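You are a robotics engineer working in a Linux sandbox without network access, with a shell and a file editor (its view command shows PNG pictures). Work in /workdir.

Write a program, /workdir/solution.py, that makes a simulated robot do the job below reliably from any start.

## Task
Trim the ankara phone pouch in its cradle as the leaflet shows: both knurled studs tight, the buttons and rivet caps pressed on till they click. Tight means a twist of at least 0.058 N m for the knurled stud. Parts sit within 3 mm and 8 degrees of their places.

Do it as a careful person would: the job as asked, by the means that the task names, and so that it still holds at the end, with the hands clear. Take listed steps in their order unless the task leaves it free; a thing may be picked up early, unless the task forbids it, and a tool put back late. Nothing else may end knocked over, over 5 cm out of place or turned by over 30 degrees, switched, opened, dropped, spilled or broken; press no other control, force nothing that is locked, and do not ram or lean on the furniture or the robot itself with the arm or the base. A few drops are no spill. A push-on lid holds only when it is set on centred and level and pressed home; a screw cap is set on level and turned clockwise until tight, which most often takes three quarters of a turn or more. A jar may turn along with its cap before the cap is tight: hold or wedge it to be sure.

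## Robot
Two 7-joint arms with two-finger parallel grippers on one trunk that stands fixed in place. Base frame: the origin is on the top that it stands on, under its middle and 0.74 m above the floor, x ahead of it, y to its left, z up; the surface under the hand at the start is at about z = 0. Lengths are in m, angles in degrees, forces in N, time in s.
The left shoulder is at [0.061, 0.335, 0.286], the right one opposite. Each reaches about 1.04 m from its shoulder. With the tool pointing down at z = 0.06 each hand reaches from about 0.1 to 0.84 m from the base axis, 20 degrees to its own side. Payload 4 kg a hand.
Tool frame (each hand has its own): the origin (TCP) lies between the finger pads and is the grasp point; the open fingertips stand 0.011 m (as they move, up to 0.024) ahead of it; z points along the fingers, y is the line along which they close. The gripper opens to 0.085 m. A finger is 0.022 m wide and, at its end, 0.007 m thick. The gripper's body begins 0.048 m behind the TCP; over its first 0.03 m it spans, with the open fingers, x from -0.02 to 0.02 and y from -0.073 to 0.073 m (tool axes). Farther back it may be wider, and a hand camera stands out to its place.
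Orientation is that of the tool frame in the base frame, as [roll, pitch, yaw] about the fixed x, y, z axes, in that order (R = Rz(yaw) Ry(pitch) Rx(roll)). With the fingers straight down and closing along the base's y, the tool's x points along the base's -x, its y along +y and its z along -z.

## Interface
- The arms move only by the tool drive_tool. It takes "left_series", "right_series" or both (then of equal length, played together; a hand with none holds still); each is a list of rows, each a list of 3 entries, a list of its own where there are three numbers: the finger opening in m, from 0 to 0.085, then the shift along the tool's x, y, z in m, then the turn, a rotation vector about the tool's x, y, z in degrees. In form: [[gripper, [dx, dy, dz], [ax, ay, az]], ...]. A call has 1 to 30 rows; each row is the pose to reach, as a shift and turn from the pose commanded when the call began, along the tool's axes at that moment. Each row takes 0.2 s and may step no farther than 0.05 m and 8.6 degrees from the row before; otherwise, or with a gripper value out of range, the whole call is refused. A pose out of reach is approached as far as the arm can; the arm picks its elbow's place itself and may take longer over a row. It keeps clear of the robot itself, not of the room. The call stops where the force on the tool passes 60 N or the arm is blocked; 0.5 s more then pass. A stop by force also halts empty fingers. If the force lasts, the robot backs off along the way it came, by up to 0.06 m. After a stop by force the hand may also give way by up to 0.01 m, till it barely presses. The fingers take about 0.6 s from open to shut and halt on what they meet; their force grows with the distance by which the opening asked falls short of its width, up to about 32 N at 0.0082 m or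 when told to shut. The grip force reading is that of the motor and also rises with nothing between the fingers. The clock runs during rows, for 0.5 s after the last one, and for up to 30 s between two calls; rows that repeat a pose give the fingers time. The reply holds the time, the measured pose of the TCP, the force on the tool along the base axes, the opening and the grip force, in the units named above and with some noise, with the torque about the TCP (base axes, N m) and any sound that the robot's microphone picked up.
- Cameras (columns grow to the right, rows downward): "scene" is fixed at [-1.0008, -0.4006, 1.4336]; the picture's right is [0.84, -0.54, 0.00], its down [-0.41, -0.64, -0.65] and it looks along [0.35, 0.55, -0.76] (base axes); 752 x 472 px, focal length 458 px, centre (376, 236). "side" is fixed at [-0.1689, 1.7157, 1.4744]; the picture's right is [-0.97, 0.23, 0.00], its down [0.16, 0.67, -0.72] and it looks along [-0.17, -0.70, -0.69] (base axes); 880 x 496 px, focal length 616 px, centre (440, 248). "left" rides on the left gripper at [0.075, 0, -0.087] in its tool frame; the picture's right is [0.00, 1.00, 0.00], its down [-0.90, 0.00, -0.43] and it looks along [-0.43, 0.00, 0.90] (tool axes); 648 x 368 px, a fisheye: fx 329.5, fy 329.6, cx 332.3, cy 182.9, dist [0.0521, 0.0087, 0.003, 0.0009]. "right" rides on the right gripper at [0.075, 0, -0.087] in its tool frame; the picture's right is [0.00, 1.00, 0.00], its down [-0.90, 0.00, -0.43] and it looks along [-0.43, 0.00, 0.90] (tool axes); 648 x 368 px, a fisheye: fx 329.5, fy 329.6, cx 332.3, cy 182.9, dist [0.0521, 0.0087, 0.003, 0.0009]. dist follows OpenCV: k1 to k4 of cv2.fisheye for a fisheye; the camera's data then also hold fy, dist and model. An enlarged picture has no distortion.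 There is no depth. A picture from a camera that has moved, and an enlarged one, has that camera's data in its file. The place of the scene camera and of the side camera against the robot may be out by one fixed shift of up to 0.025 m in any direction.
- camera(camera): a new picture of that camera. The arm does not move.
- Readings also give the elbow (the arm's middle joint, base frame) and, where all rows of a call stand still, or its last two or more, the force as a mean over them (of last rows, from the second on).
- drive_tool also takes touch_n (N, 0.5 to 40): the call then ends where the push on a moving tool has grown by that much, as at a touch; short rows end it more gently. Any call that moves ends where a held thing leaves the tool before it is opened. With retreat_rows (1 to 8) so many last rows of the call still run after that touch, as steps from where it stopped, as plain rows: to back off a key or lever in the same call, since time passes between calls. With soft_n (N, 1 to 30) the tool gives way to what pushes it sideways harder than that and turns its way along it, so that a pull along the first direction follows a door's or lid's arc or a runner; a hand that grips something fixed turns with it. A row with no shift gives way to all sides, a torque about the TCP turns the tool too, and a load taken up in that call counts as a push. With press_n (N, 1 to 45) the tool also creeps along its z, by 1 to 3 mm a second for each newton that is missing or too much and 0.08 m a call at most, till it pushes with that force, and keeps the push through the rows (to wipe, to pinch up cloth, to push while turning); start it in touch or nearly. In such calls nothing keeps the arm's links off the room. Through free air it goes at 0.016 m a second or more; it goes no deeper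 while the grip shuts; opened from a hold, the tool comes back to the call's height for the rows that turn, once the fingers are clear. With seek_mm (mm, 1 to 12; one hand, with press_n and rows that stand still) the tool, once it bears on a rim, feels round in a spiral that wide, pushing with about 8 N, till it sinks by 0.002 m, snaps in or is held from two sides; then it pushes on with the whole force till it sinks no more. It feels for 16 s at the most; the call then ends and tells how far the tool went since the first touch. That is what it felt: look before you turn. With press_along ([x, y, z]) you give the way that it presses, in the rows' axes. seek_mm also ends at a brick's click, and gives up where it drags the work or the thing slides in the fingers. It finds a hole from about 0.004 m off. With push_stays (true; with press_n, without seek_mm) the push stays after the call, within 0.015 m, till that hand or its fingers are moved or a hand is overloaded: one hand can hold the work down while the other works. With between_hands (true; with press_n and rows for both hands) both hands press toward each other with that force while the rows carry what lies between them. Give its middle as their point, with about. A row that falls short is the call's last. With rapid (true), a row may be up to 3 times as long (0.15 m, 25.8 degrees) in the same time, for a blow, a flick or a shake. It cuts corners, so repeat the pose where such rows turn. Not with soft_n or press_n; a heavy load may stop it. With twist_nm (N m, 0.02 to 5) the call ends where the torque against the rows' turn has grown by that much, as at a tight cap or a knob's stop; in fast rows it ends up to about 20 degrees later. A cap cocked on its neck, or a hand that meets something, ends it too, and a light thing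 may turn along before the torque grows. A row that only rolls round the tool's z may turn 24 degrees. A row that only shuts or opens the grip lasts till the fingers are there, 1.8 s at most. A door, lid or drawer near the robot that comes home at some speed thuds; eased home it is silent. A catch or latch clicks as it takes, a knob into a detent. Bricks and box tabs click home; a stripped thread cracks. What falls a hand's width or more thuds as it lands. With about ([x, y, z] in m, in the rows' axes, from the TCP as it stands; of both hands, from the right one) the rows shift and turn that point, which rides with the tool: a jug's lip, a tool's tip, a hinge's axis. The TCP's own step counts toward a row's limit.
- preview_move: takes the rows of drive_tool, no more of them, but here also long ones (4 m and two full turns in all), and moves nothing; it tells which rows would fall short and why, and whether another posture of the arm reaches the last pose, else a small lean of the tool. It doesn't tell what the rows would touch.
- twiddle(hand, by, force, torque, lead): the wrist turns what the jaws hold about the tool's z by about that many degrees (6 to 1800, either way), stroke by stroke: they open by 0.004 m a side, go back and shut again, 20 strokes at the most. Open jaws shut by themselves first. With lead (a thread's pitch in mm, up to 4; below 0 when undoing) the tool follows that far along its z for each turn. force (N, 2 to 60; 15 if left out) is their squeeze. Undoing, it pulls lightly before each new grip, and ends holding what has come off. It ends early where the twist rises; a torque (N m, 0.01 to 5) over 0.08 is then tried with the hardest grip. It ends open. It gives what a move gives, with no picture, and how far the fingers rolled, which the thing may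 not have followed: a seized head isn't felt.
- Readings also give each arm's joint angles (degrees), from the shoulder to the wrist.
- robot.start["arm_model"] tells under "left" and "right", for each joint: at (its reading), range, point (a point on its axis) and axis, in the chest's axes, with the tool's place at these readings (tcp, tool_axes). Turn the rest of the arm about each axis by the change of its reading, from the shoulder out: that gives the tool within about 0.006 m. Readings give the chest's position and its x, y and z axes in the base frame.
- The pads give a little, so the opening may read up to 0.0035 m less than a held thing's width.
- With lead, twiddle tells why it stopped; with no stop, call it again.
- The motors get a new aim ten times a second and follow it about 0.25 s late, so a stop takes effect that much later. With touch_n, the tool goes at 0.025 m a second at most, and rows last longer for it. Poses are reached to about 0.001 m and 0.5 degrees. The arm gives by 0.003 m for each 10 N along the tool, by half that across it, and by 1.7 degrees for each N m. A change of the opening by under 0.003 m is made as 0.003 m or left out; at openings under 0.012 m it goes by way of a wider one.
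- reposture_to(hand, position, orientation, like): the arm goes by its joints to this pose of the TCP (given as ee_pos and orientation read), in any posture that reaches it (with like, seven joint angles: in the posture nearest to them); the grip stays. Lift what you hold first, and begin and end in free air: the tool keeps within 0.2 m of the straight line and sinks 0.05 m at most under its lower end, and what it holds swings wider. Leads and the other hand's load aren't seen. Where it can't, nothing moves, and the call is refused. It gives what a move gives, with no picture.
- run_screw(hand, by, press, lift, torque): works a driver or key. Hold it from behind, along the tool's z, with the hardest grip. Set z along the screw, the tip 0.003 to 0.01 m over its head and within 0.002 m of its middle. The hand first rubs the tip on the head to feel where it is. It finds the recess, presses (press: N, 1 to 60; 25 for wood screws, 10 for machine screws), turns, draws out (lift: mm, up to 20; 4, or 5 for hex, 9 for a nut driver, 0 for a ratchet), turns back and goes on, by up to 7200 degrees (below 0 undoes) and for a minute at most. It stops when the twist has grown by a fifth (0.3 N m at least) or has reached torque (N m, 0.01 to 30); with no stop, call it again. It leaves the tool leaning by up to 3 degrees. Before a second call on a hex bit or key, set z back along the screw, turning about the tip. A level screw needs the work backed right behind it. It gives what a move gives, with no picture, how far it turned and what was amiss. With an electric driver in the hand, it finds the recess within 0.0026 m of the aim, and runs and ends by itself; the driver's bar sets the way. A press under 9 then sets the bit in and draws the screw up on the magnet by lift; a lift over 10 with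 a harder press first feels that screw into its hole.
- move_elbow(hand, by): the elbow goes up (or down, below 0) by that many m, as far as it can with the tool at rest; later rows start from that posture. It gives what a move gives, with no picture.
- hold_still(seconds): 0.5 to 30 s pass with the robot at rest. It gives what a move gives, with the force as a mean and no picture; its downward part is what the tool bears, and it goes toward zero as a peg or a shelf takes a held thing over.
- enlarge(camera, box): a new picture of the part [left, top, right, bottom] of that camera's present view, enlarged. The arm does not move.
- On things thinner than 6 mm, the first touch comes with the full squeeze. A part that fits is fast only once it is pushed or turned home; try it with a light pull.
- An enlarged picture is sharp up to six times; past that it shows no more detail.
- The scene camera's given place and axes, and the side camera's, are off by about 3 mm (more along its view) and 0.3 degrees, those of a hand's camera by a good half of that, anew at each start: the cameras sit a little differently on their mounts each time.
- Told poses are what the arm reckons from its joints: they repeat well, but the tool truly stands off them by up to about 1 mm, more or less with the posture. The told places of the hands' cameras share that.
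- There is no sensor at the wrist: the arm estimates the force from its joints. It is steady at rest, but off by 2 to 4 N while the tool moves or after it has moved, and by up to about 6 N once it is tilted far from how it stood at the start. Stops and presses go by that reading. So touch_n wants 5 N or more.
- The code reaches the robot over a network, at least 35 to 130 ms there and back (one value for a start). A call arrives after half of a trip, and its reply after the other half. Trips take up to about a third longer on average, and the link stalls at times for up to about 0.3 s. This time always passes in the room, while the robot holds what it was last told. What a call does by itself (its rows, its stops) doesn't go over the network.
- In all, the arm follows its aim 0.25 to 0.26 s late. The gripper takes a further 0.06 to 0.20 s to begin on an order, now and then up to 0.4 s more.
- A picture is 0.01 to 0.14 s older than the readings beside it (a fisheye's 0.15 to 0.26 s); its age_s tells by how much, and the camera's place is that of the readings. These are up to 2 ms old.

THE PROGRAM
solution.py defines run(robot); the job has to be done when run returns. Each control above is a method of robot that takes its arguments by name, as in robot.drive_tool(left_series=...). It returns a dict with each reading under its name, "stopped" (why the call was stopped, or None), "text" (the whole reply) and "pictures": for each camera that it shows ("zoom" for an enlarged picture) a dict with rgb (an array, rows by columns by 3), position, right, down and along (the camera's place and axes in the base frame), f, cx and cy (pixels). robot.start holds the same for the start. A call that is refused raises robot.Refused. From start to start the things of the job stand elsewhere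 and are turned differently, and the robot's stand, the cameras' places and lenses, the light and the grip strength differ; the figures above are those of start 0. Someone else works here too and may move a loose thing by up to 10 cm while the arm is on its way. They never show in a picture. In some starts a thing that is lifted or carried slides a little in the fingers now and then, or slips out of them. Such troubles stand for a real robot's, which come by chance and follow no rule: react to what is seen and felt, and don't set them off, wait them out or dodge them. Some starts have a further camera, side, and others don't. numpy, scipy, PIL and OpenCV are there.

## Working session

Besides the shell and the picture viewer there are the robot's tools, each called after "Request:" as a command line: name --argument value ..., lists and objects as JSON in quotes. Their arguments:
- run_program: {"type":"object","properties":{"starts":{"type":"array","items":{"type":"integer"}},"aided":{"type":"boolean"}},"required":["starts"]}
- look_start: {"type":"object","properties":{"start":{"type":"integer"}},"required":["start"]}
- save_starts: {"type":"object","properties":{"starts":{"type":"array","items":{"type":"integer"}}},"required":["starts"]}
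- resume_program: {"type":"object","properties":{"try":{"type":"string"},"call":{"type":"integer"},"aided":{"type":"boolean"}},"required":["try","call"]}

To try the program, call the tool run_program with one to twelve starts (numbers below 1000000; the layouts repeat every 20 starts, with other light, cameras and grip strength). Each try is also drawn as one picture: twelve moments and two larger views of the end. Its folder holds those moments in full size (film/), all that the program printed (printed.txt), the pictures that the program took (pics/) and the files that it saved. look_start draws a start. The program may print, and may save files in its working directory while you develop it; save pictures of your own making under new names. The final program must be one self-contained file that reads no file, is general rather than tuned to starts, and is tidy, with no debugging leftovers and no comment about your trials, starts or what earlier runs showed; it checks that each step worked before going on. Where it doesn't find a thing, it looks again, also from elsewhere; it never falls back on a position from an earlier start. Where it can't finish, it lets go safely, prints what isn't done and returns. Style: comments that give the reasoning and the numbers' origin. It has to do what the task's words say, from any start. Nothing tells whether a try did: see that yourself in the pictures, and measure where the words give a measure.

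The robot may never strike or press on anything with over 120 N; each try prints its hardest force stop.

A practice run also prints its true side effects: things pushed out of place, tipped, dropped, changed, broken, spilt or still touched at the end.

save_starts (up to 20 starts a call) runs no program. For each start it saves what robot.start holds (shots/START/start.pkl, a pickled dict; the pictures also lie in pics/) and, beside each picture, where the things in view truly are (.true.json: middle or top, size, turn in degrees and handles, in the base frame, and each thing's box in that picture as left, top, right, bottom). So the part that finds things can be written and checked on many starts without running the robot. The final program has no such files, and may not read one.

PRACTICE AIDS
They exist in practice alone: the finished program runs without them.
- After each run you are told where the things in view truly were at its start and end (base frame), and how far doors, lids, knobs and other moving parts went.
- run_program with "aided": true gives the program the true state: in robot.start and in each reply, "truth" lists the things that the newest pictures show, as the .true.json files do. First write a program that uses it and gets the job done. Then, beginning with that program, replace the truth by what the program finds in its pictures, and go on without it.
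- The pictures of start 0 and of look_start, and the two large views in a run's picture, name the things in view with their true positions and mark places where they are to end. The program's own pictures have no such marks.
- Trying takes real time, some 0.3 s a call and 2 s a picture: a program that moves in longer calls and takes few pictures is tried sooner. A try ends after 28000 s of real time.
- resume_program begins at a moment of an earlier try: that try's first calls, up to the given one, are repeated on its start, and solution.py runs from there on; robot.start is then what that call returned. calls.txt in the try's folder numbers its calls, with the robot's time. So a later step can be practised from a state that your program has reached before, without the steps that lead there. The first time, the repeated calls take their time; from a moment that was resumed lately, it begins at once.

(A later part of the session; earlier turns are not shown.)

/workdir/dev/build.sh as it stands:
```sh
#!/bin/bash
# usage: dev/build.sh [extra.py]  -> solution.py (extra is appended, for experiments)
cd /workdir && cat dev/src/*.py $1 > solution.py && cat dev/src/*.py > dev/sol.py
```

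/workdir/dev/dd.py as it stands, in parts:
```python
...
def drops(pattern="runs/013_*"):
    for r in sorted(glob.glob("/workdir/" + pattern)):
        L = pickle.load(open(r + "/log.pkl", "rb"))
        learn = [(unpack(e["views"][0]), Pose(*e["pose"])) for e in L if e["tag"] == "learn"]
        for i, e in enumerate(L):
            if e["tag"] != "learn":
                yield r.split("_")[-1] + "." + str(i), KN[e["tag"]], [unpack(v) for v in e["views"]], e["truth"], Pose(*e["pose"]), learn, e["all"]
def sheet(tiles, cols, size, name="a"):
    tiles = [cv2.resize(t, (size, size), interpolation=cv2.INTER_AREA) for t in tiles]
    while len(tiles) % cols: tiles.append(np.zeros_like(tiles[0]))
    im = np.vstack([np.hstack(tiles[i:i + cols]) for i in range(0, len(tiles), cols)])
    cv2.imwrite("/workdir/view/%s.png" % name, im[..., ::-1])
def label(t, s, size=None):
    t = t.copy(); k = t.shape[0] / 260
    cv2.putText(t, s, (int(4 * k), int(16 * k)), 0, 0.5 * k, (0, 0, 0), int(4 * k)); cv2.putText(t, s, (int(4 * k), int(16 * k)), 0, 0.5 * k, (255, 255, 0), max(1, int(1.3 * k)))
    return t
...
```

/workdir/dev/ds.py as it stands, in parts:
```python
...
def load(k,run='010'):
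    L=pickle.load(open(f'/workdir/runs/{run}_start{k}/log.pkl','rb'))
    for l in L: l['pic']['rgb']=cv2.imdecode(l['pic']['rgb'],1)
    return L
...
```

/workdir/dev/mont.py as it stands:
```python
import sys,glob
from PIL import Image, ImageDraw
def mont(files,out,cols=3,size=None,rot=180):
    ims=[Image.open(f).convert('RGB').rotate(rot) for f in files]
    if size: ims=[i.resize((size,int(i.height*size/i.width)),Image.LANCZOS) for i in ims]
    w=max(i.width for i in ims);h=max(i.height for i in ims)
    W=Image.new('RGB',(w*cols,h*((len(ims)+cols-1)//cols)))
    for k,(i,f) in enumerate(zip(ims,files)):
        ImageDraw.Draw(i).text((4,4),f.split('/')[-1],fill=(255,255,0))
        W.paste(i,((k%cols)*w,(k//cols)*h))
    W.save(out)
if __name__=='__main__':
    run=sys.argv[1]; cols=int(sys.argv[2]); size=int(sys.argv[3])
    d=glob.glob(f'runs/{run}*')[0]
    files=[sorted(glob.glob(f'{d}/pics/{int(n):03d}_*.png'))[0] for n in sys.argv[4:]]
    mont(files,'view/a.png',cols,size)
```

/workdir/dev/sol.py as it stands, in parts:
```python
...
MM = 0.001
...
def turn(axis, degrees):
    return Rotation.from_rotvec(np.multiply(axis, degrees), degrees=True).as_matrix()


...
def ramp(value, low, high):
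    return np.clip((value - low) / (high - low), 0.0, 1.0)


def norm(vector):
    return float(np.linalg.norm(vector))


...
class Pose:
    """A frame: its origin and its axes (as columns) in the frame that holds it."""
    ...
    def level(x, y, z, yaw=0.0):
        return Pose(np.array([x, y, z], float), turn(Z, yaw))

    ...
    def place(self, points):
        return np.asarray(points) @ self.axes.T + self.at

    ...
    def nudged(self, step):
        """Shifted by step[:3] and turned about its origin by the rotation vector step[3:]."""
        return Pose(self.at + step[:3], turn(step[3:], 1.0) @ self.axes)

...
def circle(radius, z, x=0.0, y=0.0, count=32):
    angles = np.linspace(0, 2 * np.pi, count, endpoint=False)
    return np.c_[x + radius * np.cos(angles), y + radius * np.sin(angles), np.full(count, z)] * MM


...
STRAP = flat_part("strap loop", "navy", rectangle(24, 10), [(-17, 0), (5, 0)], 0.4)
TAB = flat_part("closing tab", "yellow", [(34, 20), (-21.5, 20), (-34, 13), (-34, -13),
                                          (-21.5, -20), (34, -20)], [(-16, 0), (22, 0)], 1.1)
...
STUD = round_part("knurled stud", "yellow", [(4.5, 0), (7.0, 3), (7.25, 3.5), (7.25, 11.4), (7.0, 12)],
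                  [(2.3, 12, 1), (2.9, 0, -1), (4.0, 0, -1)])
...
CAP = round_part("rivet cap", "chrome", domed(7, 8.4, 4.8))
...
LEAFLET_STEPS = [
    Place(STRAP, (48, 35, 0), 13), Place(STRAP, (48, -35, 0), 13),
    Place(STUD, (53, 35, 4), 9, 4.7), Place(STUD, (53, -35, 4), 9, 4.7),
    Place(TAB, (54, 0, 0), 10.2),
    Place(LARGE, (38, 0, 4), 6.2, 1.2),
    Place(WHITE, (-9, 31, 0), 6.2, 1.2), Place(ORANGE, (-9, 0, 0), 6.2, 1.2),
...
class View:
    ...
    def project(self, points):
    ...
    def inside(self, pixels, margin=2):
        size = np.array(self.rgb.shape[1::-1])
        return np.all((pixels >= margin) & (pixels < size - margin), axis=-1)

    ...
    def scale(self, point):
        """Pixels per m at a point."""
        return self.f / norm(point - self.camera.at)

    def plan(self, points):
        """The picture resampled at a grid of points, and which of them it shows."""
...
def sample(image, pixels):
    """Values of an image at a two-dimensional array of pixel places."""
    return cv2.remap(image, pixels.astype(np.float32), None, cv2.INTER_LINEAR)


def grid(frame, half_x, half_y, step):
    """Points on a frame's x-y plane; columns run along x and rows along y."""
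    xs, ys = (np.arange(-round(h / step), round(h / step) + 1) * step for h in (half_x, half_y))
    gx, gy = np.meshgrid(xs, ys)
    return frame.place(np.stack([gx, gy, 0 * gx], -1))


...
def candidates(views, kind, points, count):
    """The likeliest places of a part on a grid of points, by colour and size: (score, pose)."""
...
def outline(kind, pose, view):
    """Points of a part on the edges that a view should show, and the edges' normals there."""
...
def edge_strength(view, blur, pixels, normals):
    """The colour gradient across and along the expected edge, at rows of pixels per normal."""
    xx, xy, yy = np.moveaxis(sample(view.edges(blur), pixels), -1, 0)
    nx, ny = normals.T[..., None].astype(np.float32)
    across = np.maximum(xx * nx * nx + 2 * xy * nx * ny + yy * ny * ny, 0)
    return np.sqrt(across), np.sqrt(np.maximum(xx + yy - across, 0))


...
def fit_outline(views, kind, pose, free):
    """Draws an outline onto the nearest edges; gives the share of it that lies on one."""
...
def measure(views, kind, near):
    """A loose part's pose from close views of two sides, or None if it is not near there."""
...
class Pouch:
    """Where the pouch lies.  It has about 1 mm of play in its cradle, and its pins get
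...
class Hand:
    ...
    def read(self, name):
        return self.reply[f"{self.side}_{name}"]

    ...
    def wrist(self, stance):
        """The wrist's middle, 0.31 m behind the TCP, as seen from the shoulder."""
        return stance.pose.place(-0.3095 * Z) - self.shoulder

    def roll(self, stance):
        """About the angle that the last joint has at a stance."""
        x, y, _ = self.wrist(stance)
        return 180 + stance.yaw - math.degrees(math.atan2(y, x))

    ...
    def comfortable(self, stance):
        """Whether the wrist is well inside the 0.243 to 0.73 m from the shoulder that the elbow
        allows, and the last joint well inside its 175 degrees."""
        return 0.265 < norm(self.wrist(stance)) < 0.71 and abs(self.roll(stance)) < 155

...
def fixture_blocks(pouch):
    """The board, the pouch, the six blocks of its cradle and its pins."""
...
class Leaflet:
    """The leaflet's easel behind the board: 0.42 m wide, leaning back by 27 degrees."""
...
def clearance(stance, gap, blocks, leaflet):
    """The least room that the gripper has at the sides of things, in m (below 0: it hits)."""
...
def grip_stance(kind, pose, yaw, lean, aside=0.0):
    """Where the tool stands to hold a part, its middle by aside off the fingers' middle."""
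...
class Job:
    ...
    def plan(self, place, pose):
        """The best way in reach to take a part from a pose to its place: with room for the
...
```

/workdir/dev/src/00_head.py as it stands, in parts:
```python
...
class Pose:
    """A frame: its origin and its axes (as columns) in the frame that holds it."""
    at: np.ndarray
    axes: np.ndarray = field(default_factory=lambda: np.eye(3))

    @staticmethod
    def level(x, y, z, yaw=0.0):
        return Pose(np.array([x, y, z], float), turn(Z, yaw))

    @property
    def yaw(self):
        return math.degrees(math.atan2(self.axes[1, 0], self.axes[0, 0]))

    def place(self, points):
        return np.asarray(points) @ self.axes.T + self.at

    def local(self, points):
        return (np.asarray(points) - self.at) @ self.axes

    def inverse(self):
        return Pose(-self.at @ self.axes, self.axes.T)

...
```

```bash
cd /workdir; python3 dev/mont.py 013_start4 3 500 157 161 168; grep -a -n "> inspect  knurled" -A8 runs/013_start4/trace.txt | head -12 | cut -c1-100; cat > /tmp/t.py <<'E'
import sys; sys.path.insert(0,'/workdir/dev')
import pickle
from sol import *
st=pickle.load(open('/workdir/shots/4/start.pkl','rb'))
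class R: start=st
job=Job(R); job.pouch=Pouch(Pose.level(.252,.2,.027,-90))
job.leaflet=Leaflet.__new__(Leaflet); job.leaflet.foot=Pose.level(.47,.25,0,0)
pose=Pose.level(.1468,.1504,0)
blocks=fixture_blocks(job.pouch.pose)
for hand in job.hands:
  for yaw in range(-270,30,15):
    s=grip_stance(STUD,pose,yaw,0)
    print(hand.side,yaw,[ (l,hand.comfortable(grip_stance(STUD,pose,yaw,l)),round(clearance(grip_stance(STUD,pose,yaw,l),.0225,blocks,job.leaflet)*1000,1)) for l in (0,12,-12)], round(norm(hand.wrist(s)),3), round(hand.roll(s)))
E
python3 /tmp/t.py
```

```text
58: 150   180 > inspect  knurled P(148.0,152.0,11.0 y0.0 t0.0)
59- 155   185  measure [V,V] knurled [148.0, 152.0, 11.0] -> P(146.8,150.4,0.0 y0.0 t0.0)  TRUE [146
60- 155   185 inspect  -> P(146.8,150.4,0.0 y0.0 t0.0)
61- 157   192 plan  knurled35 P(146.8,150.4,0.0 y0.0 t0.0) -> Plan(25.7 right S(144.0,147.5,26.5 y-1
62- 157   192 > grip  R knurled P(146.8,150.4,0.0 y0.0 t0.0) Plan(25.7 right S(144.0,147.5,26.5 y-13
63- 159   196  refit  R knurled P(146.8,150.4,0.0 y0.0 t0.0) 0.0045 -> P(146.2,153.2,0.0 y0.0 t0.0) 
64- 163   200  settle 3 calls, left [-0.4, 0.2, 0.1]
65- 164   202 !! grip Trouble: the fingers met something beside the knurled stud
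66- 164   202 EXP ~~~~~~~^^^^^^^^^^^^^^^^^^^^^^^^
--
146: 332   407 > inspect  knurled P(148.0,152.0,11.0 y0.0 t0.0)
147- 338   418  measure [V,V] knurled [148.0, 152.0, 11.0] -> P(146.8,150.3,0.0 y0.0 t0.0)  TRUE [17
right -270 [(0, False, np.float64(-3.1)), (12, False, np.float64(-3.1)), (-12, False, np.float64(-3.1))] 0.493 -170
right -255 [(0, False, np.float64(-5.3)), (12, False, np.float64(-3.9)), (-12, True, np.float64(-5.1))] 0.493 -155
right -240 [(0, True, np.float64(-6.1)), (12, True, np.float64(-3.5)), (-12, True, np.float64(-5.7))] 0.493 -140
right -225 [(0, True, np.float64(-5.5)), (12, True, np.float64(-3.0)), (-12, True, np.float64(-5.0))] 0.493 -125
right -210 [(0, True, np.float64(-3.5)), (12, True, np.float64(-3.0)), (-12, True, np.float64(-3.5))] 0.493 -110
right -195 [(0, True, np.float64(-0.1)), (12, True, np.float64(-1.3)), (-12, True, np.float64(-1.3))] 0.493 -95
right -180 [(0, True, np.float64(2.3)), (12, True, np.float64(-1.3)), (-12, True, np.float64(-1.3))] 0.493 -80
right -165 [(0, True, np.float64(-0.1)), (12, True, np.float64(-1.3)), (-12, True, np.float64(-1.3))] 0.493 -65
right -150 [(0, True, np.float64(-3.5)), (12, True, np.float64(-3.0)), (-12, True, np.float64(-3.5))] 0.493 -50
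right -135 [(0, True, np.float64(-5.5)), (12, True, np.float64(-3.0)), (-12, True, np.float64(-5.0))] 0.493 -35
right -120 [(0, True, np.float64(-6.1)), (12, True, np.float64(-3.5)), (-12, True, np.float64(-5.7))] 0.493 -20
right -105 [(0, True, np.float64(-5.3)), (12, True, np.float64(-3.9)), (-12, True, np.float64(-5.1))] 0.493 -5
right -90 [(0, True, np.float64(-3.1)), (12, True, np.float64(-3.1)), (-12, True, np.float64(-3.1))] 0.493 10
right -75 [(0, True, np.float64(-5.3)), (12, True, np.float64(-5.1)), (-12, True, np.float64(-3.9))] 0.493 25
right -60 [(0, True, np.float64(-6.1)), (12, True, np.float64(-5.7)), (-12, True, np.float64(-3.5))] 0.493 40
right -45 [(0, True, np.float64(-5.5)), (12, True, np.float64(-5.0)), (-12, True, np.float64(-3.0))] 0.493 55
right -30 [(0, True, np.float64(-3.5)), (12, True, np.float64(-3.5)), (-12, True, np.float64(-3.0))] 0.493 70
right -15 [(0, True, np.float64(-0.1)), (12, True, np.float64(-1.3)), (-12, True, np.float64(-1.3))] 0.493 85
right 0 [(0, True, np.float64(2.3)), (12, True, np.float64(-1.3)), (-12, True, np.float64(-1.3))] 0.493 100
right 15 [(0, True, np.float64(-0.1)), (12, True, np.float64(-1.3)), (-12, True, np.float64(-1.3))] 0.493 115
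left -270 [(0, False, np.float64(-3.1)), (12, False, np.float64(-3.1)), (-12, True, np.float64(-3.1))] 0.211 -25
left -255 [(0, False, np.float64(-5.3)), (12, False, np.float64(-3.9)), (-12, True, np.float64(-5.1))] 0.211 -10
left -240 [(0, False, np.float64(-6.1)), (12, False, np.float64(-3.5)), (-12, True, np.float64(-5.7))] 0.211 5
left -225 [(0, False, np.float64(-5.5)), (12, False, np.float64(-3.0)), (-12, True, np.float64(-5.0))] 0.211 20
left -210 [(0, False, np.float64(-3.5)), (12, False, np.float64(-3.0)), (-12, True, np.float64(-3.5))] 0.211 35
left -195 [(0, False, np.float64(-0.1)), (12, False, np.float64(-1.3)), (-12, False, np.float64(-1.3))] 0.211 50
left -180 [(0, False, np.float64(2.3)), (12, False, np.float64(-1.3)), (-12, False, np.float64(-1.3))] 0.211 65
left -165 [(0, False, np.float64(-0.1)), (12, False, np.float64(-1.3)), (-12, False, np.float64(-1.3))] 0.211 80
left -150 [(0, False, np.float64(-3.5)), (12, False, np.float64(-3.0)), (-12, False, np.float64(-3.5))] 0.211 95
left -135 [(0, False, np.float64(-5.5)), (12, False, np.float64(-3.0)), (-12, False, np.float64(-5.0))] 0.211 110
left -120 [(0, False, np.float64(-6.1)), (12, False, np.float64(-3.5)), (-12, False, np.float64(-5.7))] 0.211 125
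left -105 [(0, False, np.float64(-5.3)), (12, False, np.float64(-3.9)), (-12, False, np.float64(-5.1))] 0.211 140
left -90 [(0, False, np.float64(-3.1)), (12, False, np.float64(-3.1)), (-12, False, np.float64(-3.1))] 0.211 155
left -75 [(0, False, np.float64(-5.3)), (12, False, np.float64(-5.1)), (-12, False, np.float64(-3.9))] 0.211 170
left -60 [(0, False, np.float64(-6.1)), (12, False, np.float64(-5.7)), (-12, False, np.float64(-3.5))] 0.211 185
left -45 [(0, False, np.float64(-5.5)), (12, False, np.float64(-5.0)), (-12, False, np.float64(-3.0))] 0.211 200
left -30 [(0, False, np.float64(-3.5)), (12, False, np.float64(-3.5)), (-12, False, np.float64(-3.0))] 0.211 215
left -15 [(0, False, np.float64(-0.1)), (12, False, np.float64(-1.3)), (-12, False, np.float64(-1.3))] 0.211 230
left 0 [(0, False, np.float64(2.3)), (12, False, np.float64(-1.3)), (-12, False, np.float64(-1.3))] 0.211 245
left 15 [(0, False, np.float64(-0.1)), (12, False, np.float64(-1.3)), (-12, False, np.float64(-1.3))] 0.211 260
```

View /workdir/view/a.png

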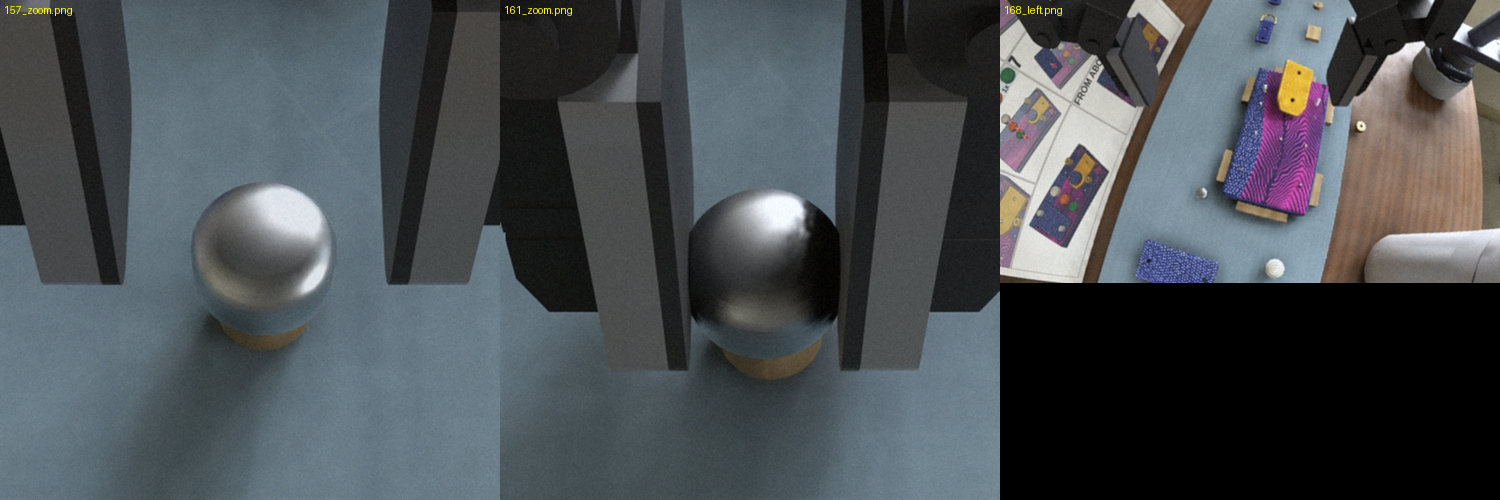

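```bash
cd /workdir; grep -a "loose\|solve_mount" runs/013_start4/trace.txt | cut -c1-200; cat >> /tmp/t.py <<'E'
job.in_reach=lambda *a: True
print(job.plan(LEAFLET_STEPS[2],pose))
E
python3 /tmp/t.py | tail -1
```

```text
  32    24   loose pocket (328,392) (292,245) (277,-55) (325,20) (298,164)  TRUE [327, 390, 19] y-90.0 t0
  32    24   loose closing (238,8)  TRUE [237, 9, 19] y-90.0 t0
  32    24   loose large (239,-64) (313,29) (314,-47) (292,281) (295,130)  TRUE [237, -65, 23] y-90.0 t0
  32    24   loose orange (221,470) (115,-253) (109,-275)  TRUE [222, 465, 22] y-90.0 t0
  32    24   loose white (220,358) (443,46) (271,103) (152,160) (196,152)  TRUE [222, 355, 22] y-90.0 t0
  32    24   loose green (221,413)  TRUE [222, 410, 22] y-90.0 t0
  32    24   loose strap (313,38) (313,-58) (289,266) (292,191) (292,140)  TRUE [312, 26, 19] y-90.0 t0 [312, -69, 19] y-90.0 t0
  32    24   loose knurled (148,152) (179,-190) (154,167) (185,-175)  TRUE [176, -193, 6] y97.0 t0 [146, 152, 6] y167.0 t0
  32    24   loose rivet (356,464) (301,462) (151,166) (41,374) (305,478)  TRUE [357, 465, 21] y-90.0 t0 [302, 465, 21] y-90.0 t0
  41    46  solve_mount [V,V,V] [P(254.1,198.7,27.9 y-90.0 t0.1),P(253.3,197.5,27.6 y-89.9 t0.2),P(252.1,198.3,27.5 y-90.0 t0.1)] -> [P(-0.3,-0.9,0.7 y0.0 t0.0),P(253.1,198.5,27.0 y-90.0 t0.0),4.674e-
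  51    64  solve_mount [V,V,V] [P(253.2,201.9,27.0 y-89.7 t0.2),P(252.6,200.0,27.3 y-89.7 t0.3),P(250.5,200.6,27.0 y-89.7 t0.2)] -> [P(1.3,-0.7,0.0 y0.0 t0.0),P(251.8,201.3,27.0 y-89.7 t0.0),4.648e-0
Plan(cost=np.float64(5.031853974387996), hand=<sol.Hand object at 0x7f30c93a34d0>, pick=Stance(at=array([0.1468    , 0.1504    , 0.02647336]), yaw=-180.0, lean=0), drop=Stance(at=array([0.287     , 0.147     , 0.05747336]), yaw=-180.0, lean=0), aside=0.0)
```

```bash
cd /workdir; cat dev/ds.py | head -50; cat dev/t_close.py; cat > /tmp/t.py <<'E'
import sys; sys.path.insert(0,'/workdir/dev')
from dd import *
T=[]
for name, kind, views, t, pouch, learn, al in drops():
    if kind is STUD:
        for v in views[::-1][:1]:
            c=v.project(np.array(t['centre'])); h=int(0.013*v.scale(np.array(t['centre'])))
            T.append(label(cv2.resize(cv2.getRectSubPix(v.rgb,(2*h,2*h),tuple(c)),(300,300),interpolation=cv2.INTER_CUBIC),"%s t%d"%(name,t['tilt'])))
sheet(T,5,300)
E
python3 /tmp/t.py
```

```text
import pickle,cv2,numpy as np
np.set_printoptions(precision=4,suppress=True,linewidth=170)
STARTS=[1,3,4,7,9,10,11,15]
def load(k,run='010'):
    L=pickle.load(open(f'/workdir/runs/{run}_start{k}/log.pkl','rb'))
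    for l in L: l['pic']['rgb']=cv2.imdecode(l['pic']['rgb'],1)
    return L
def grid(ims,cols,out='view/a.png'):
    h=max(i.shape[0] for i in ims);w=max(i.shape[1] for i in ims)
    W=np.zeros((h*((len(ims)+cols-1)//cols),w*cols,3),np.uint8)
    for k,i in enumerate(ims):
        if i.ndim==2: i=np.dstack([i]*3)
        W[k//cols*h:k//cols*h+i.shape[0],k%cols*w:k%cols*w+i.shape[1]]=i
    cv2.imwrite('/workdir/'+out,W[...,::-1])

def view(l,mount=None):
    from sol import View,Pose,Rotation
    tool=Pose(np.array(l['tcp']),Rotation.from_euler('xyz',l['rpy'],degrees=True).as_matrix())
    return View(l['pic'],tool,mount or Pose(np.zeros(3)))
def truth(L):
    T={}
    for l in L:
        for t in l['truth'] or []: T[(t['name'],tuple(t['centre']))]=t
    return list(T.values())
import sys,json,glob,pickle,time;sys.path.insert(0,'dev')
import ds
from sol import *
np.set_printoptions(precision=2)
KN={'strap':STRAP,'tab':TAB,'band':BAND,'stud':STUD,'large':LARGE,'white':WHITE,'orange cov':ORANGE,'green cov':GREEN,'rivet':CAP}
M=pickle.load(open('dev/mounts.pkl','rb'));R={};ims={}
for k in ds.STARTS:
    L=ds.load(k)
    for l in L:
        kind=[K for n,K in KN.items() if n in l['tag']]
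        if not kind: continue
        kind=kind[0];v=ds.view(l,Pose(*M[k,l['side']]))
        t=min([t for t in l['truth'] if t['name']==l['tag']],key=lambda t:norm(np.subtract(t['centre'],l['tcp'])))
        g=Pose.level(*t['centre'][:2],t['foot_top_z'][0],-90)
        if kind is STRAP: g=g@Pose.level(-0.0085,0,0)
        c=candidates([v],kind,grid(Pose(g.at+kind.middle),0.05,0.05,0.001),1)
        s,p=slide_outline([v],kind,g,0.005);q,p=fit_outline([v],kind,p,SLIDE+(SPIN if kind.flat else []))
        q4,p4=fit_outline([v],kind,p,SLIDE+RISE+(SPIN if kind.flat else []))
        R.setdefault(kind.name,[]).append([c[0][0] if c else 0,norm((c[0][1].at-g.at)[:2])*1000 if c else 99,s,q,*(p.at-g.at)[:2]*1000,q4,(p4.at-g.at)[2]*1000])
        if kind.name not in ims or k==3:
            im=cv2.resize(v.rgb,None,fx=2,fy=2,interpolation=cv2.INTER_CUBIC);px=v.project(p.place(outline(kind,p,v)[0]))*2+0.5
            for a in px: cv2.circle(im,tuple(np.round(a).astype(int)),1,(255,0,0),-1)
            lo=np.maximum(px.min(0)-30,0).astype(int);hi=(px.max(0)+30).astype(int);im=im[lo[1]:hi[1],lo[0]:hi[0]][::-1,::-1]
            ims[kind.name]=cv2.resize(im,None,fx=440/max(im.shape),fy=440/max(im.shape),interpolation=cv2.INTER_AREA)
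for n,a in R.items():
    a=np.array(a);print(f'{n:14s} col>={a[:,0].min():.2f} off<={a[:,1].max():.1f} slide>={a[:,2].min():.2f} q {a[:,3].min():.2f}-{a[:,3].max():.2f} dxy',a[:,4:6].mean(0),a[:,4:6].std(0),'dz %.1f +-%.1f'%(a[:,7].mean(),a[:,7].std()))
ds.grid(list(ims.values()),5)
```

View /workdir/view/a.png

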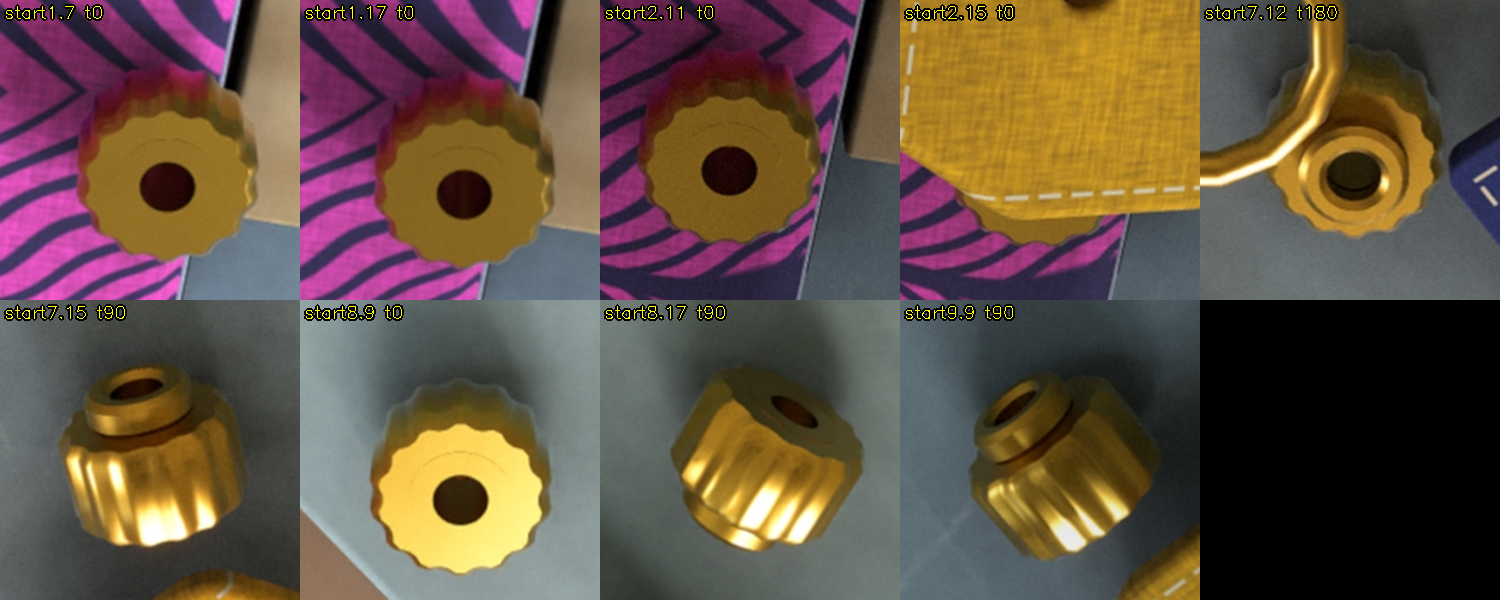

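```bash
cd /workdir; cat > /tmp/t.py <<'E'
import sys,time; sys.path.insert(0,'/workdir/dev')
from dd import *
# how do the present level hypotheses score on level and on tilted parts?
for name, kind, views, t, pouch, learn, al in drops():
    c=np.array(t['centre']); Q=[]
    fo=sol.fit_outline
    def f(*a):
        r=fo(*a); Q.append(r[0]); return r
    sol.fit_outline=f
    t0=time.time(); p=measure(views,kind,c+[0.004,-0.004,0]); sol.fit_outline=fo
    print(name,kind.name[:6],'tilt',t['tilt'],'z',c[2],'q %.2f'%(max(Q) if Q else 0), None if p is None else (np.round((p.place(kind.middle)-c)*1000).tolist(), round(math.degrees(math.acos(p.axes[2,2])))))
E
python3 /tmp/t.py | sort -k4 -n | awk '{printf "%s | ", $0; if (NR%2==0) print ""}'; python3 - <<'E'
import pickle
L=pickle.load(open('/workdir/runs/013_start9/log.pkl','rb'))
print(L[6]['truth'])
E
```

```text
start1.6 rivet  tilt 0 z 0.013 q 0.63 ([-1.0, -2.0, 0.0], 0) | start1.7 knurle tilt 0 z 0.033 q 0.67 ([-0.0, -1.0, 0.0], 0) | 
start1.8 pocket tilt 17 z 0.034 q 0.26 None | {'name': 'strap loop', 'centre': [0.343, 0.122, 0.017], 'size': [0.066, 0.028, 0.004], 'yaw': -93.0, 'tilt': 35, 'foot_top_z': [0.007, 0.027]}Traceback (most recent call last):
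  File "/tmp/t.py", line 11, in <module>
    print(name,kind.name[:6],'tilt',t['tilt'],'z',c[2],'q %.2f'%(max(Q) if Q else 0), None if p is None else (np.round((p.place(kind.middle)-c)*1000).tolist(), round(math.degrees(math.acos(p.axes[2,2])))))
                                                                                                                                                                                   ~~~~~~~~~^^^^^^^^^^^^^
ValueError: math domain error
```

```bash
cd /workdir; cp -r dev/src dev/src_v1; python3 - <<'E'
import re
p='dev/src/00_head.py'; s=open(p).read()
s=s.replace('''    def place(self, points):''','''    @property
    def tilt(self):
        return math.degrees(math.acos(np.clip(self.axes[2, 2], -1.0, 1.0)))

    def place(self, points):''',1)
open(p,'w').write(s)
E
dev/build.sh; cat > dev/t_drop.py <<'E'
import sys,time; sys.path.insert(0,'/workdir/dev')
from dd import *
import importlib
def centre(kind,p): return p.place(kind.middle+(0.009*X if kind is STRAP else 0))
def overlay(v,kind,p,c,size=220):
    r=(0.55*kind.size.max()+0.012)*v.scale(c); m=v.project(c); k=size/(2*r)
    im=cv2.warpAffine(v.rgb,np.array([[k,0,size/2-k*m[0]],[0,k,size/2-k*m[1]]]),(size,size),flags=cv2.INTER_AREA)
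    if p is not None:
        for a in (v.project(p.place(outline(kind,p,v)[0]))-m)*k+size/2: cv2.circle(im,tuple(np.round(a).astype(int)),1,(0,255,255),-1)
    return im
def cases():
    seen=set()
    for name, kind, views, t, pouch, learn, al in drops():
        key=(name.split('.')[0],kind.name,t['tilt'],tuple(np.round(np.array(t['centre'])[:2]*300)))
        if key in seen or name in ('start2.15',): continue
        seen.add(key); yield name[5:], kind, views, t, pouch, learn, al
if __name__=="__main__":
  for name, kind, views, t, pouch, learn, al in cases():
    c=np.array(t['centre']); Q=[]
    fo=sol.fit_outline
    def f(*a):
        r=fo(*a); Q.append(r[0]); return r
    sol.fit_outline=f
    t0=time.time(); p=measure(views,kind,c+[0.004,-0.004,0]); sol.fit_outline=fo
    print(t['tilt'],name,kind.name[:6],'q %.2f'%(max(Q) if Q else 0), None if p is None else (np.round((centre(kind,p)-c)*1000).astype(int).tolist(), round(p.tilt)))
E
python3 dev/t_drop.py | sort -n | awk '{printf "%s | ", $0; if (NR%3==0) print ""}'
```

```text
0 1.14 rivet  q 0.00 None | 0 1.17 knurle q 0.63 ([-1, -1, 0], 0) | 0 1.6 rivet  q 0.63 ([-1, -2, 0], 0) | 
0 1.7 knurle q 0.67 ([0, -1, 0], 0) | 0 2.11 knurle q 0.62 ([1, 2, 0], 0) | 0 2.12 pocket q 0.52 ([0, 2, 0], 0) | 
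0 2.6 rivet  q 0.81 ([0, 1, 0], 0) | 0 2.7 orange q 0.93 ([1, 1, 0], 0) | 0 2.8 large  q 0.39 None | 
0 4.11 white  q 0.95 ([0, 1, 0], 0) | 0 4.8 rivet  q 0.00 None | 0 4.9 rivet  q 0.67 ([1, -1, 0], 0) | 
0 7.10 white  q 0.93 ([2, 0, 0], 0) | 0 7.11 closin q 0.84 ([2, -1, 0], 0) | 0 7.16 large  q 0.96 ([2, 2, 6], 0) | 
0 7.6 rivet  q 0.00 None | 0 7.7 strap  q 0.73 ([0, 0, 0], 0) | 0 8.10 closin q 0.82 ([-2, 1, 0], 0) | 
0 8.11 white  q 0.94 ([-2, 0, 0], 0) | 0 8.6 rivet  q 0.00 None | 0 8.8 pocket q 0.54 ([-1, 0, 0], 0) | 
0 8.9 knurle q 0.69 ([0, -2, 0], 0) | 0 9.10 rivet  q 0.00 None | 0 9.7 orange q 0.97 ([0, 1, 0], 0) | 
0 9.8 strap  q 0.72 ([0, -1, 0], 0) | 7 2.13 strap  q 0.63 ([-2, -1, -4], 0) | 9 1.11 closin q 0.42 ([2, -2, 3], 0) | 
11 8.7 strap  q 0.37 None | 14 8.16 large  q 0.57 ([-2, 0, 1], 0) | 16 4.13 pocket q 0.27 None | 
16 7.13 pocket q 0.30 None | 17 1.8 pocket q 0.26 None | 20 8.15 strap  q 0.39 None | 
21 1.10 strap  q 0.59 ([-2, -1, -7], 0) | 22 4.7 closin q 0.28 None | 23 4.6 large  q 0.40 ([-1, 0, -1], 0) | 
24 8.14 orange q 0.53 ([-4, -1, -4], 0) | 25 2.9 white  q 0.57 ([-1, 0, -4], 0) | 29 1.15 orange q 0.47 ([-3, -1, -4], 0) | 
30 7.8 green  q 0.45 ([2, -1, -4], 0) | 30 9.14 large  q 0.39 None | 30 9.15 green  q 0.55 ([-2, 0, -5], 0) | 
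35 2.10 green  q 0.56 ([-1, -2, -1], 0) | 35 9.6 strap  q 0.31 None | 36 2.14 closin q 0.37 None | 
37 2.16 strap  q 0.26 None | 38 1.16 green  q 0.39 None | 40 9.11 pocket q 0.22 None | 
90 7.15 knurle q 0.68 ([0, 0, 0], 90) | 90 8.17 knurle q 0.68 ([0, -1, 0], 90) | 90 9.12 rivet  q 0.34 None | 
90 9.9 knurle q 0.60 ([0, 0, 0], 90) | 132 1.13 white  q 0.33 None | 146 4.15 green  q 0.40 None | 
171 1.12 large  q 0.59 ([0, -1, 2], 0) | 171 8.12 rivet  q 0.00 None | 180 1.9 strap  q 0.84 ([1, -1, 0], 0) | 
180 4.10 strap  q 0.73 ([1, 1, 0], 0) | 180 4.14 orange q 1.00 ([1, -1, 0], 0) | 180 7.12 knurle q 0.64 ([1, 0, 0], 180) | 
180 7.14 orange q 1.00 ([1, 0, 0], 0) | 180 8.13 green  q 0.95 ([-3, -1, 0], 0) | 180 9.13 white  q 0.91 ([-1, 1, 0], 0) | 
```

```bash
cd /workdir; cat > /tmp/t.py <<'E'
import sys; sys.path.insert(0,'/workdir/dev')
from t_drop import *
T=[];U=[]
for name, kind, views, t, pouch, learn, al in cases():
    if kind is CAP:
        c=np.array(t['centre']); rgb,shown=views[-1].plan(grid(Pose(c),0.03,0.03,0.0002))
        T.append(label(rgb,name+" z%d"%(c[2]*1000)))
sheet(T,6,250)
E
python3 /tmp/t.py
```

```text
(no output)
```

View /workdir/view/a.png

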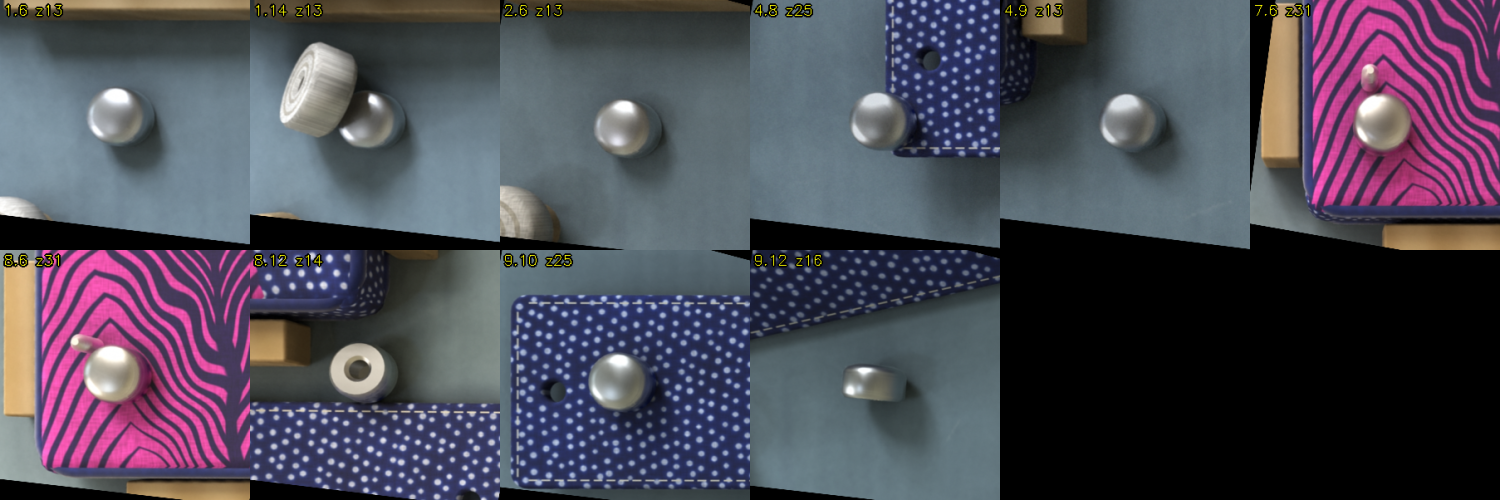

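```bash
cd /workdir; cat > dev/proto.py <<'E'
import sys,time,copy; sys.path.insert(0,'/workdir/dev')
from t_drop import *
_cm=sol.colour_map
def colour_map(rgb,colour,step):
    if colour!="chrome": return _cm(rgb,colour,step)
    grey=_cm(rgb,"grey",step)
    return ramp(cv2.GaussianBlur(grey,(0,0),1.5*MM/step),0.5,0.9)*np.maximum(_cm(rgb,"chrome",step),_cm(rgb,"white",step))
sol.colour_map=colour_map
def tinted(view,kind,point):
    v=copy.copy(view); v._edges={}
    m=colour_map(view.rgb,kind.colour,1/view.scale(point))
    v.rgb=np.dstack([(100+m*150).astype(np.uint8)]*3); return v
def edge_offsets(view, kind, pose, reach, blur):
    points, normals = outline(kind, pose, view)
    scale = view.scale(pose.at)
    offsets = np.linspace(-reach, reach, 33)
    pixels = view.project(pose.place(points))
    across, along = edge_strength(view, blur * scale, pixels[:, None] + normals[:, None] * offsets[:, None] * scale, normals)
    inner = across[:, 1:-1]
    peaks = (inner >= across[:, :-2]) & (inner > across[:, 2:]) & (inner > 2 * along[:, 1:-1])
    merit = peaks * (inner > 0.015) * inner * np.exp(-(offsets[1:-1] / reach) ** 2)
    clear = (merit.max(1) > 0) & view.inside(pixels, 5)
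    return points[clear], normals[clear], offsets[1:-1][merit.argmax(1)][clear], len(points)
def fit(views, kind, pose, free, reaches, blur, soft):
    unit = np.diag([MM, MM, MM, 1.0, 1.0, 1.0])[free]
    for reach in reaches:
        slopes, offsets = [], []
        for view in views:
            points, normals, offset, _ = edge_offsets(view, kind, pose, reach*MM, blur*MM)
            here = view.project(pose.place(points))
            slopes.append(np.array([np.sum((view.project(pose.nudged(u).place(points)) - here) * normals, 1) for u in unit]).T / view.scale(pose.at))
            offsets.append(offset)
        slopes, offsets = np.concatenate(slopes) / MM, np.concatenate(offsets) / MM
        step = np.zeros(len(free))
        for _ in range(8):
            weighted = slopes.T / (1 + ((offsets - slopes @ step) / (soft*reach)) ** 2)
            step = np.linalg.solve(weighted @ slopes + 0.05*reach**2 * np.eye(len(free)), weighted @ offsets)
        pose = pose.nudged(step @ unit)
    shares = [np.sum(abs(offset) < 0.6*reach * MM) / count for *_, offset, count in (edge_offsets(view, kind, pose, 1.2*reach * MM, blur*MM) for view in views)]
    return float(np.mean(shares)), pose
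ALL=[0,1,2,3,4,5]
def starts(kind,yaw):
    if kind.flat:
        leans=[np.eye(3)]+[turn(a,d) for a in (X,Y) for d in (-30,30)]
        return [turn(Z,yaw+end)@l for l in leans for end in ((0,180) if kind is TAB else (0,))]
    return [np.eye(3),turn(Y,180)]+[turn(Z,a)@turn(Y,t) for t,n in ((30,6),(60,8),(90,8),(120,8),(150,6)) for a in np.arange(n)*360/n]
def darkness(view,pose,centre,r):
    m=[sample(view.rgb,view.project(pose.place(circle(k*r,0,count=16)+centre))[None]).sum(-1) for k in (0.5,1.6)]
    return math.log((np.median(m[1])+30)/(np.median(m[0])+30))
def gmeasure(views,kind,near,verbose=False):
    view=views[-1]
    spots = candidates([view], kind, grid(Pose(near), 0.06, 0.06, MM), 3)
    masks=[tinted(v,kind,near) for v in views]
    for score, spot in sorted(spots, key=lambda s: norm(s[1].at - near)):
        ray=spot.at-view.camera.at
        res=[]
        for axes in starts(kind,spot.yaw):
            for z in (0.008,0.022,0.036):
                m=view.camera.at+ray*(z-view.camera.at[2])/ray[2]
                p=Pose(m-axes@kind.middle,axes)
                k=kind.size.max()/0.03
                res.append(fit(masks,kind,p,ALL,[3*k+2,2*k+1.5,2*k+1,k+1,2,1.5,1],0.5,0.4))
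        res.sort(key=lambda r:-r[0])
        out=[]
        for s,p in res[:25]:
            p=fit(views,kind,p,ALL,[1.5,1.2,1],0.25,0.3)[1]
            q,p=fit_outline(views,kind,p,ALL)
            out.append((q,s,p))
        out.sort(key=lambda r:-r[0]-0.5*r[1])
        return out[0]
    return 0,0,None
if __name__=="__main__":
    T=[];R=[]
    for name, kind, views, t, pouch, learn, al in cases():
        if len(sys.argv)>1 and (sys.argv[1]=='flat')!=kind.flat: continue
        c=np.array(t['centre']); t0=time.time()
        q,s,p=gmeasure(views,kind,c+[0.004,-0.004,0])
        R.append((t['tilt'],"%d %s %s q%.2f s%.2f "%(t['tilt'],name,kind.name[:5],q,s)+("None" if p is None else "%s t%d"%(np.round((centre(kind,p)-c)*1000).astype(int).tolist(),round(p.tilt)))+" %.0fs"%(time.time()-t0)))
        T.append((t['tilt'],label(overlay(views[-1],kind,p,c),"%s t%d/%d"%(name,t['tilt'],p.tilt if p else -1))))
    R.sort(key=lambda r:r[0]); T.sort(key=lambda r:r[0])
    for i in range(0,len(R),3): print(" | ".join(r[1] for r in R[i:i+3]))
    sheet([t[1] for t in T],8,200,sys.argv[1])
E
(python3 dev/proto.py flat > /tmp/f.txt &  python3 dev/proto.py round > /tmp/r.txt; wait); cat /tmp/f.txt /tmp/r.txt
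```

```text
0 2.12 pocke q0.54 s0.82 [0, 2, 0] t1 1s | 0 7.7 strap q0.48 s0.47 [2, 18, -2] t8 1s | 0 7.11 closi q0.85 s0.83 [2, -1, 0] t0 1s
0 8.8 pocke q0.46 s0.51 [-2, 0, -1] t4 1s | 0 8.10 closi q0.82 s0.82 [-2, 1, 0] t0 1s | 0 9.8 strap q0.62 s0.62 [0, 17, -1] t2 1s
7 2.13 strap q0.74 s0.74 [0, 17, -3] t8 1s | 9 1.11 closi q0.88 s0.76 [0, -2, 0] t8 1s | 11 8.7 strap q0.80 s0.76 [0, 16, -3] t11 1s
16 4.13 pocke q0.47 s0.74 [1, -1, -2] t15 1s | 16 7.13 pocke q0.64 s0.42 [1, 0, -2] t14 1s | 17 1.8 pocke q0.38 s0.46 [-1, -2, -2] t19 1s
20 8.15 strap q0.74 s0.72 [0, 15, 5] t20 1s | 21 1.10 strap q0.78 s0.72 [-1, 17, -3] t20 1s | 22 4.7 closi q0.79 s0.73 [1, -2, 0] t22 1s
35 9.6 strap q0.74 s0.66 [1, 17, -1] t35 1s | 36 2.14 closi q0.62 s0.62 [1, 1, 0] t36 1s | 37 2.16 strap q0.22 s0.16 [7, 7, 0] t31 1s
40 9.11 pocke q0.58 s0.50 [0, 1, 0] t42 1s | 180 1.9 strap q0.73 s0.74 [1, 17, 1] t12 1s | 180 4.10 strap q0.68 s0.75 [0, 19, 2] t3 1sTraceback (most recent call last):
  File "/workdir/dev/proto.py", line 77, in <module>
    q,s,p=gmeasure(views,kind,c+[0.004,-0.004,0])
          ~~~~~~~~^^^^^^^^^^^^^^^^^^^^^^^^^^^^^^^
  File "/workdir/dev/proto.py", line 53, in gmeasure
    masks=[tinted(v,kind,near) for v in views]
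           ~~~~~~^^^^^^^^^^^^^
  File "/workdir/dev/proto.py", line 11, in tinted
    m=colour_map(view.rgb,kind.colour,1/view.scale(point))
  File "/workdir/dev/proto.py", line 7, in colour_map
    return ramp(cv2.GaussianBlur(grey,(0,0),1.5*MM/step),0.5,0.9)*np.maximum(_cm(rgb,"chrome",step),_cm(rgb,"white",step))
                                                                                                    ~~~^^^^^^^^^^^^^^^^^^
  File "/workdir/dev/sol.py", line 286, in colour_map
    around = cv2.medianBlur(smooth[..., 0], round(20 * MM / step) * 2 + 1)
cv2.error: OpenCV(4.12.0) /io/opencv/modules/imgproc/src/median_blur.simd.hpp:242: error: (-215:Assertion failed) k < 16 in function 'medianBlur_8u_O1'
```

```bash
cd /workdir; python3 - <<'E'
p='dev/proto.py'; s=open(p).read()
s=s.replace('''    m=colour_map(view.rgb,kind.colour,1/view.scale(point))
''','''    k=1/view.scale(point)/(0.4*MM)
    m=colour_map(cv2.resize(view.rgb,None,fx=k,fy=k,interpolation=cv2.INTER_AREA),kind.colour,0.4*MM)
    m=cv2.resize(m,view.rgb.shape[1::-1])
''')
s=s.replace("for end in ((0,180) if kind is TAB else (0,))]","for end in (0,180)]")
s=s.replace("for s,p in res[:25]:","for s,p in res[:40]:")
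open(p,'w').write(s)
E
(python3 dev/proto.py flat > /tmp/f.txt &  python3 dev/proto.py round > /tmp/r.txt; wait); cat /tmp/f.txt /tmp/r.txt
```

```text
0 2.12 pocke q0.54 s0.80 [0, 2, 0] t1 1s | 0 7.7 strap q0.50 s0.45 [2, 18, -2] t8 1s | 0 7.11 closi q0.84 s0.82 [2, -1, 0] t0 1s
0 8.8 pocke q0.47 s0.47 [-2, 0, -1] t4 1s | 0 8.10 closi q0.82 s0.82 [-2, 1, 0] t0 1s | 0 9.8 strap q0.72 s0.63 [-1, -1, -1] t1 1s
7 2.13 strap q0.91 s0.78 [0, -1, -1] t7 1s | 9 1.11 closi q0.88 s0.76 [0, -2, 0] t8 1s | 11 8.7 strap q0.96 s0.82 [-1, -2, 0] t11 1s
16 4.13 pocke q0.46 s0.72 [1, -1, -2] t15 1s | 16 7.13 pocke q0.53 s0.49 [1, 0, -3] t18 1s | 17 1.8 pocke q0.37 s0.45 [0, -2, 0] t21 1s
20 8.15 strap q0.87 s0.76 [0, -2, -1] t20 1s | 21 1.10 strap q0.91 s0.77 [0, -1, -1] t21 1s | 22 4.7 closi q0.79 s0.74 [1, -2, 0] t22 1s
35 9.6 strap q0.83 s0.66 [0, -1, -1] t35 1s | 36 2.14 closi q0.62 s0.63 [1, 1, 0] t36 1s | 37 2.16 strap q0.23 s0.17 [21, -6, -1] t32 1s
40 9.11 pocke q0.57 s0.51 [0, 1, 0] t42 1s | 180 1.9 strap q0.80 s0.74 [0, -1, -1] t1 1s | 180 4.10 strap q0.70 s0.76 [1, 1, 1] t3 1s
0 1.6 rivet q0.75 s0.57 [-2, -2, -3] t173 2s | 0 1.7 knurl q0.50 s0.37 [0, -2, 3] t92 2s | 0 1.14 rivet q0.00 s0.00 None 0s
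0 1.17 knurl q0.49 s0.33 [-1, -2, 2] t104 2s | 0 2.6 rivet q0.44 s0.29 [4, 6, 2] t33 2s | 0 2.7 orang q0.95 s0.81 [1, 1, 1] t1 2s
0 2.8 large q0.94 s0.64 [1, 1, 0] t1 2s | 0 2.11 knurl q0.50 s0.40 [-1, 2, 2] t108 2s | 0 4.8 rivet q0.78 s0.63 [0, -1, 1] t34 2s
0 4.9 rivet q0.58 s0.43 [2, -1, 0] t155 2s | 0 4.11 white q0.95 s0.58 [0, 1, -3] t179 2s | 0 7.6 rivet q0.66 s0.49 [2, -1, 4] t34 2s
0 7.10 white q0.97 s0.67 [2, 0, -2] t179 2s | 0 7.16 large q0.72 s0.48 [-1, -1, -4] t139 2s | 0 8.6 rivet q0.70 s0.56 [-4, 0, 1] t35 2s
0 8.9 knurl q0.49 s0.73 [-1, -2, 3] t94 2s | 0 8.11 white q0.93 s0.64 [-2, 0, 0] t1 2s | 0 9.7 orang q0.96 s0.95 [1, 1, -2] t180 2s
0 9.10 rivet q0.73 s0.70 [-3, 2, 1] t33 2s | 14 8.16 large q0.89 s0.48 [-2, 0, -2] t166 2s | 23 4.6 large q0.75 s0.74 [0, 0, -2] t157 2s
24 8.14 orang q1.00 s0.96 [-3, -1, -2] t155 2s | 25 2.9 white q0.75 s0.61 [0, 0, -1] t157 2s | 29 1.15 orang q0.98 s0.80 [-1, -1, -2] t153 2s
30 7.8 green q0.91 s0.80 [3, -1, -2] t151 2s | 30 9.14 large q0.78 s0.84 [1, 1, 0] t32 2s | 30 9.15 green q0.84 s0.62 [1, 0, -1] t147 2s
35 2.10 green q0.74 s0.63 [-1, -2, -3] t162 2s | 38 1.16 green q0.89 s0.98 [1, -1, 0] t37 2s | 90 7.15 knurl q0.54 s0.46 [0, -2, -2] t80 2s
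90 8.17 knurl q0.71 s0.52 [0, -2, 0] t92 2s | 90 9.9 knurl q0.56 s0.56 [1, -1, 2] t77 2s | 90 9.12 rivet q0.61 s0.36 [0, 3, 1] t96 2s
132 1.13 white q0.99 s0.82 [1, 0, 1] t134 2s | 146 4.15 green q0.85 s0.84 [0, 2, 0] t147 2s | 171 1.12 large q0.84 s0.72 [0, -1, 2] t9 2s
171 8.12 rivet q0.34 s0.34 [-5, -8, 4] t92 2s | 180 4.14 orang q1.00 s0.73 [1, -1, -2] t180 2s | 180 7.12 knurl q0.46 s0.54 [0, -1, -2] t122 2s
180 7.14 orang q1.00 s0.80 [2, 0, 2] t2 2s | 180 8.13 green q1.00 s0.97 [-2, -1, -1] t179 2s | 180 9.13 white q0.92 s0.70 [0, 1, 2] t1 2s
```

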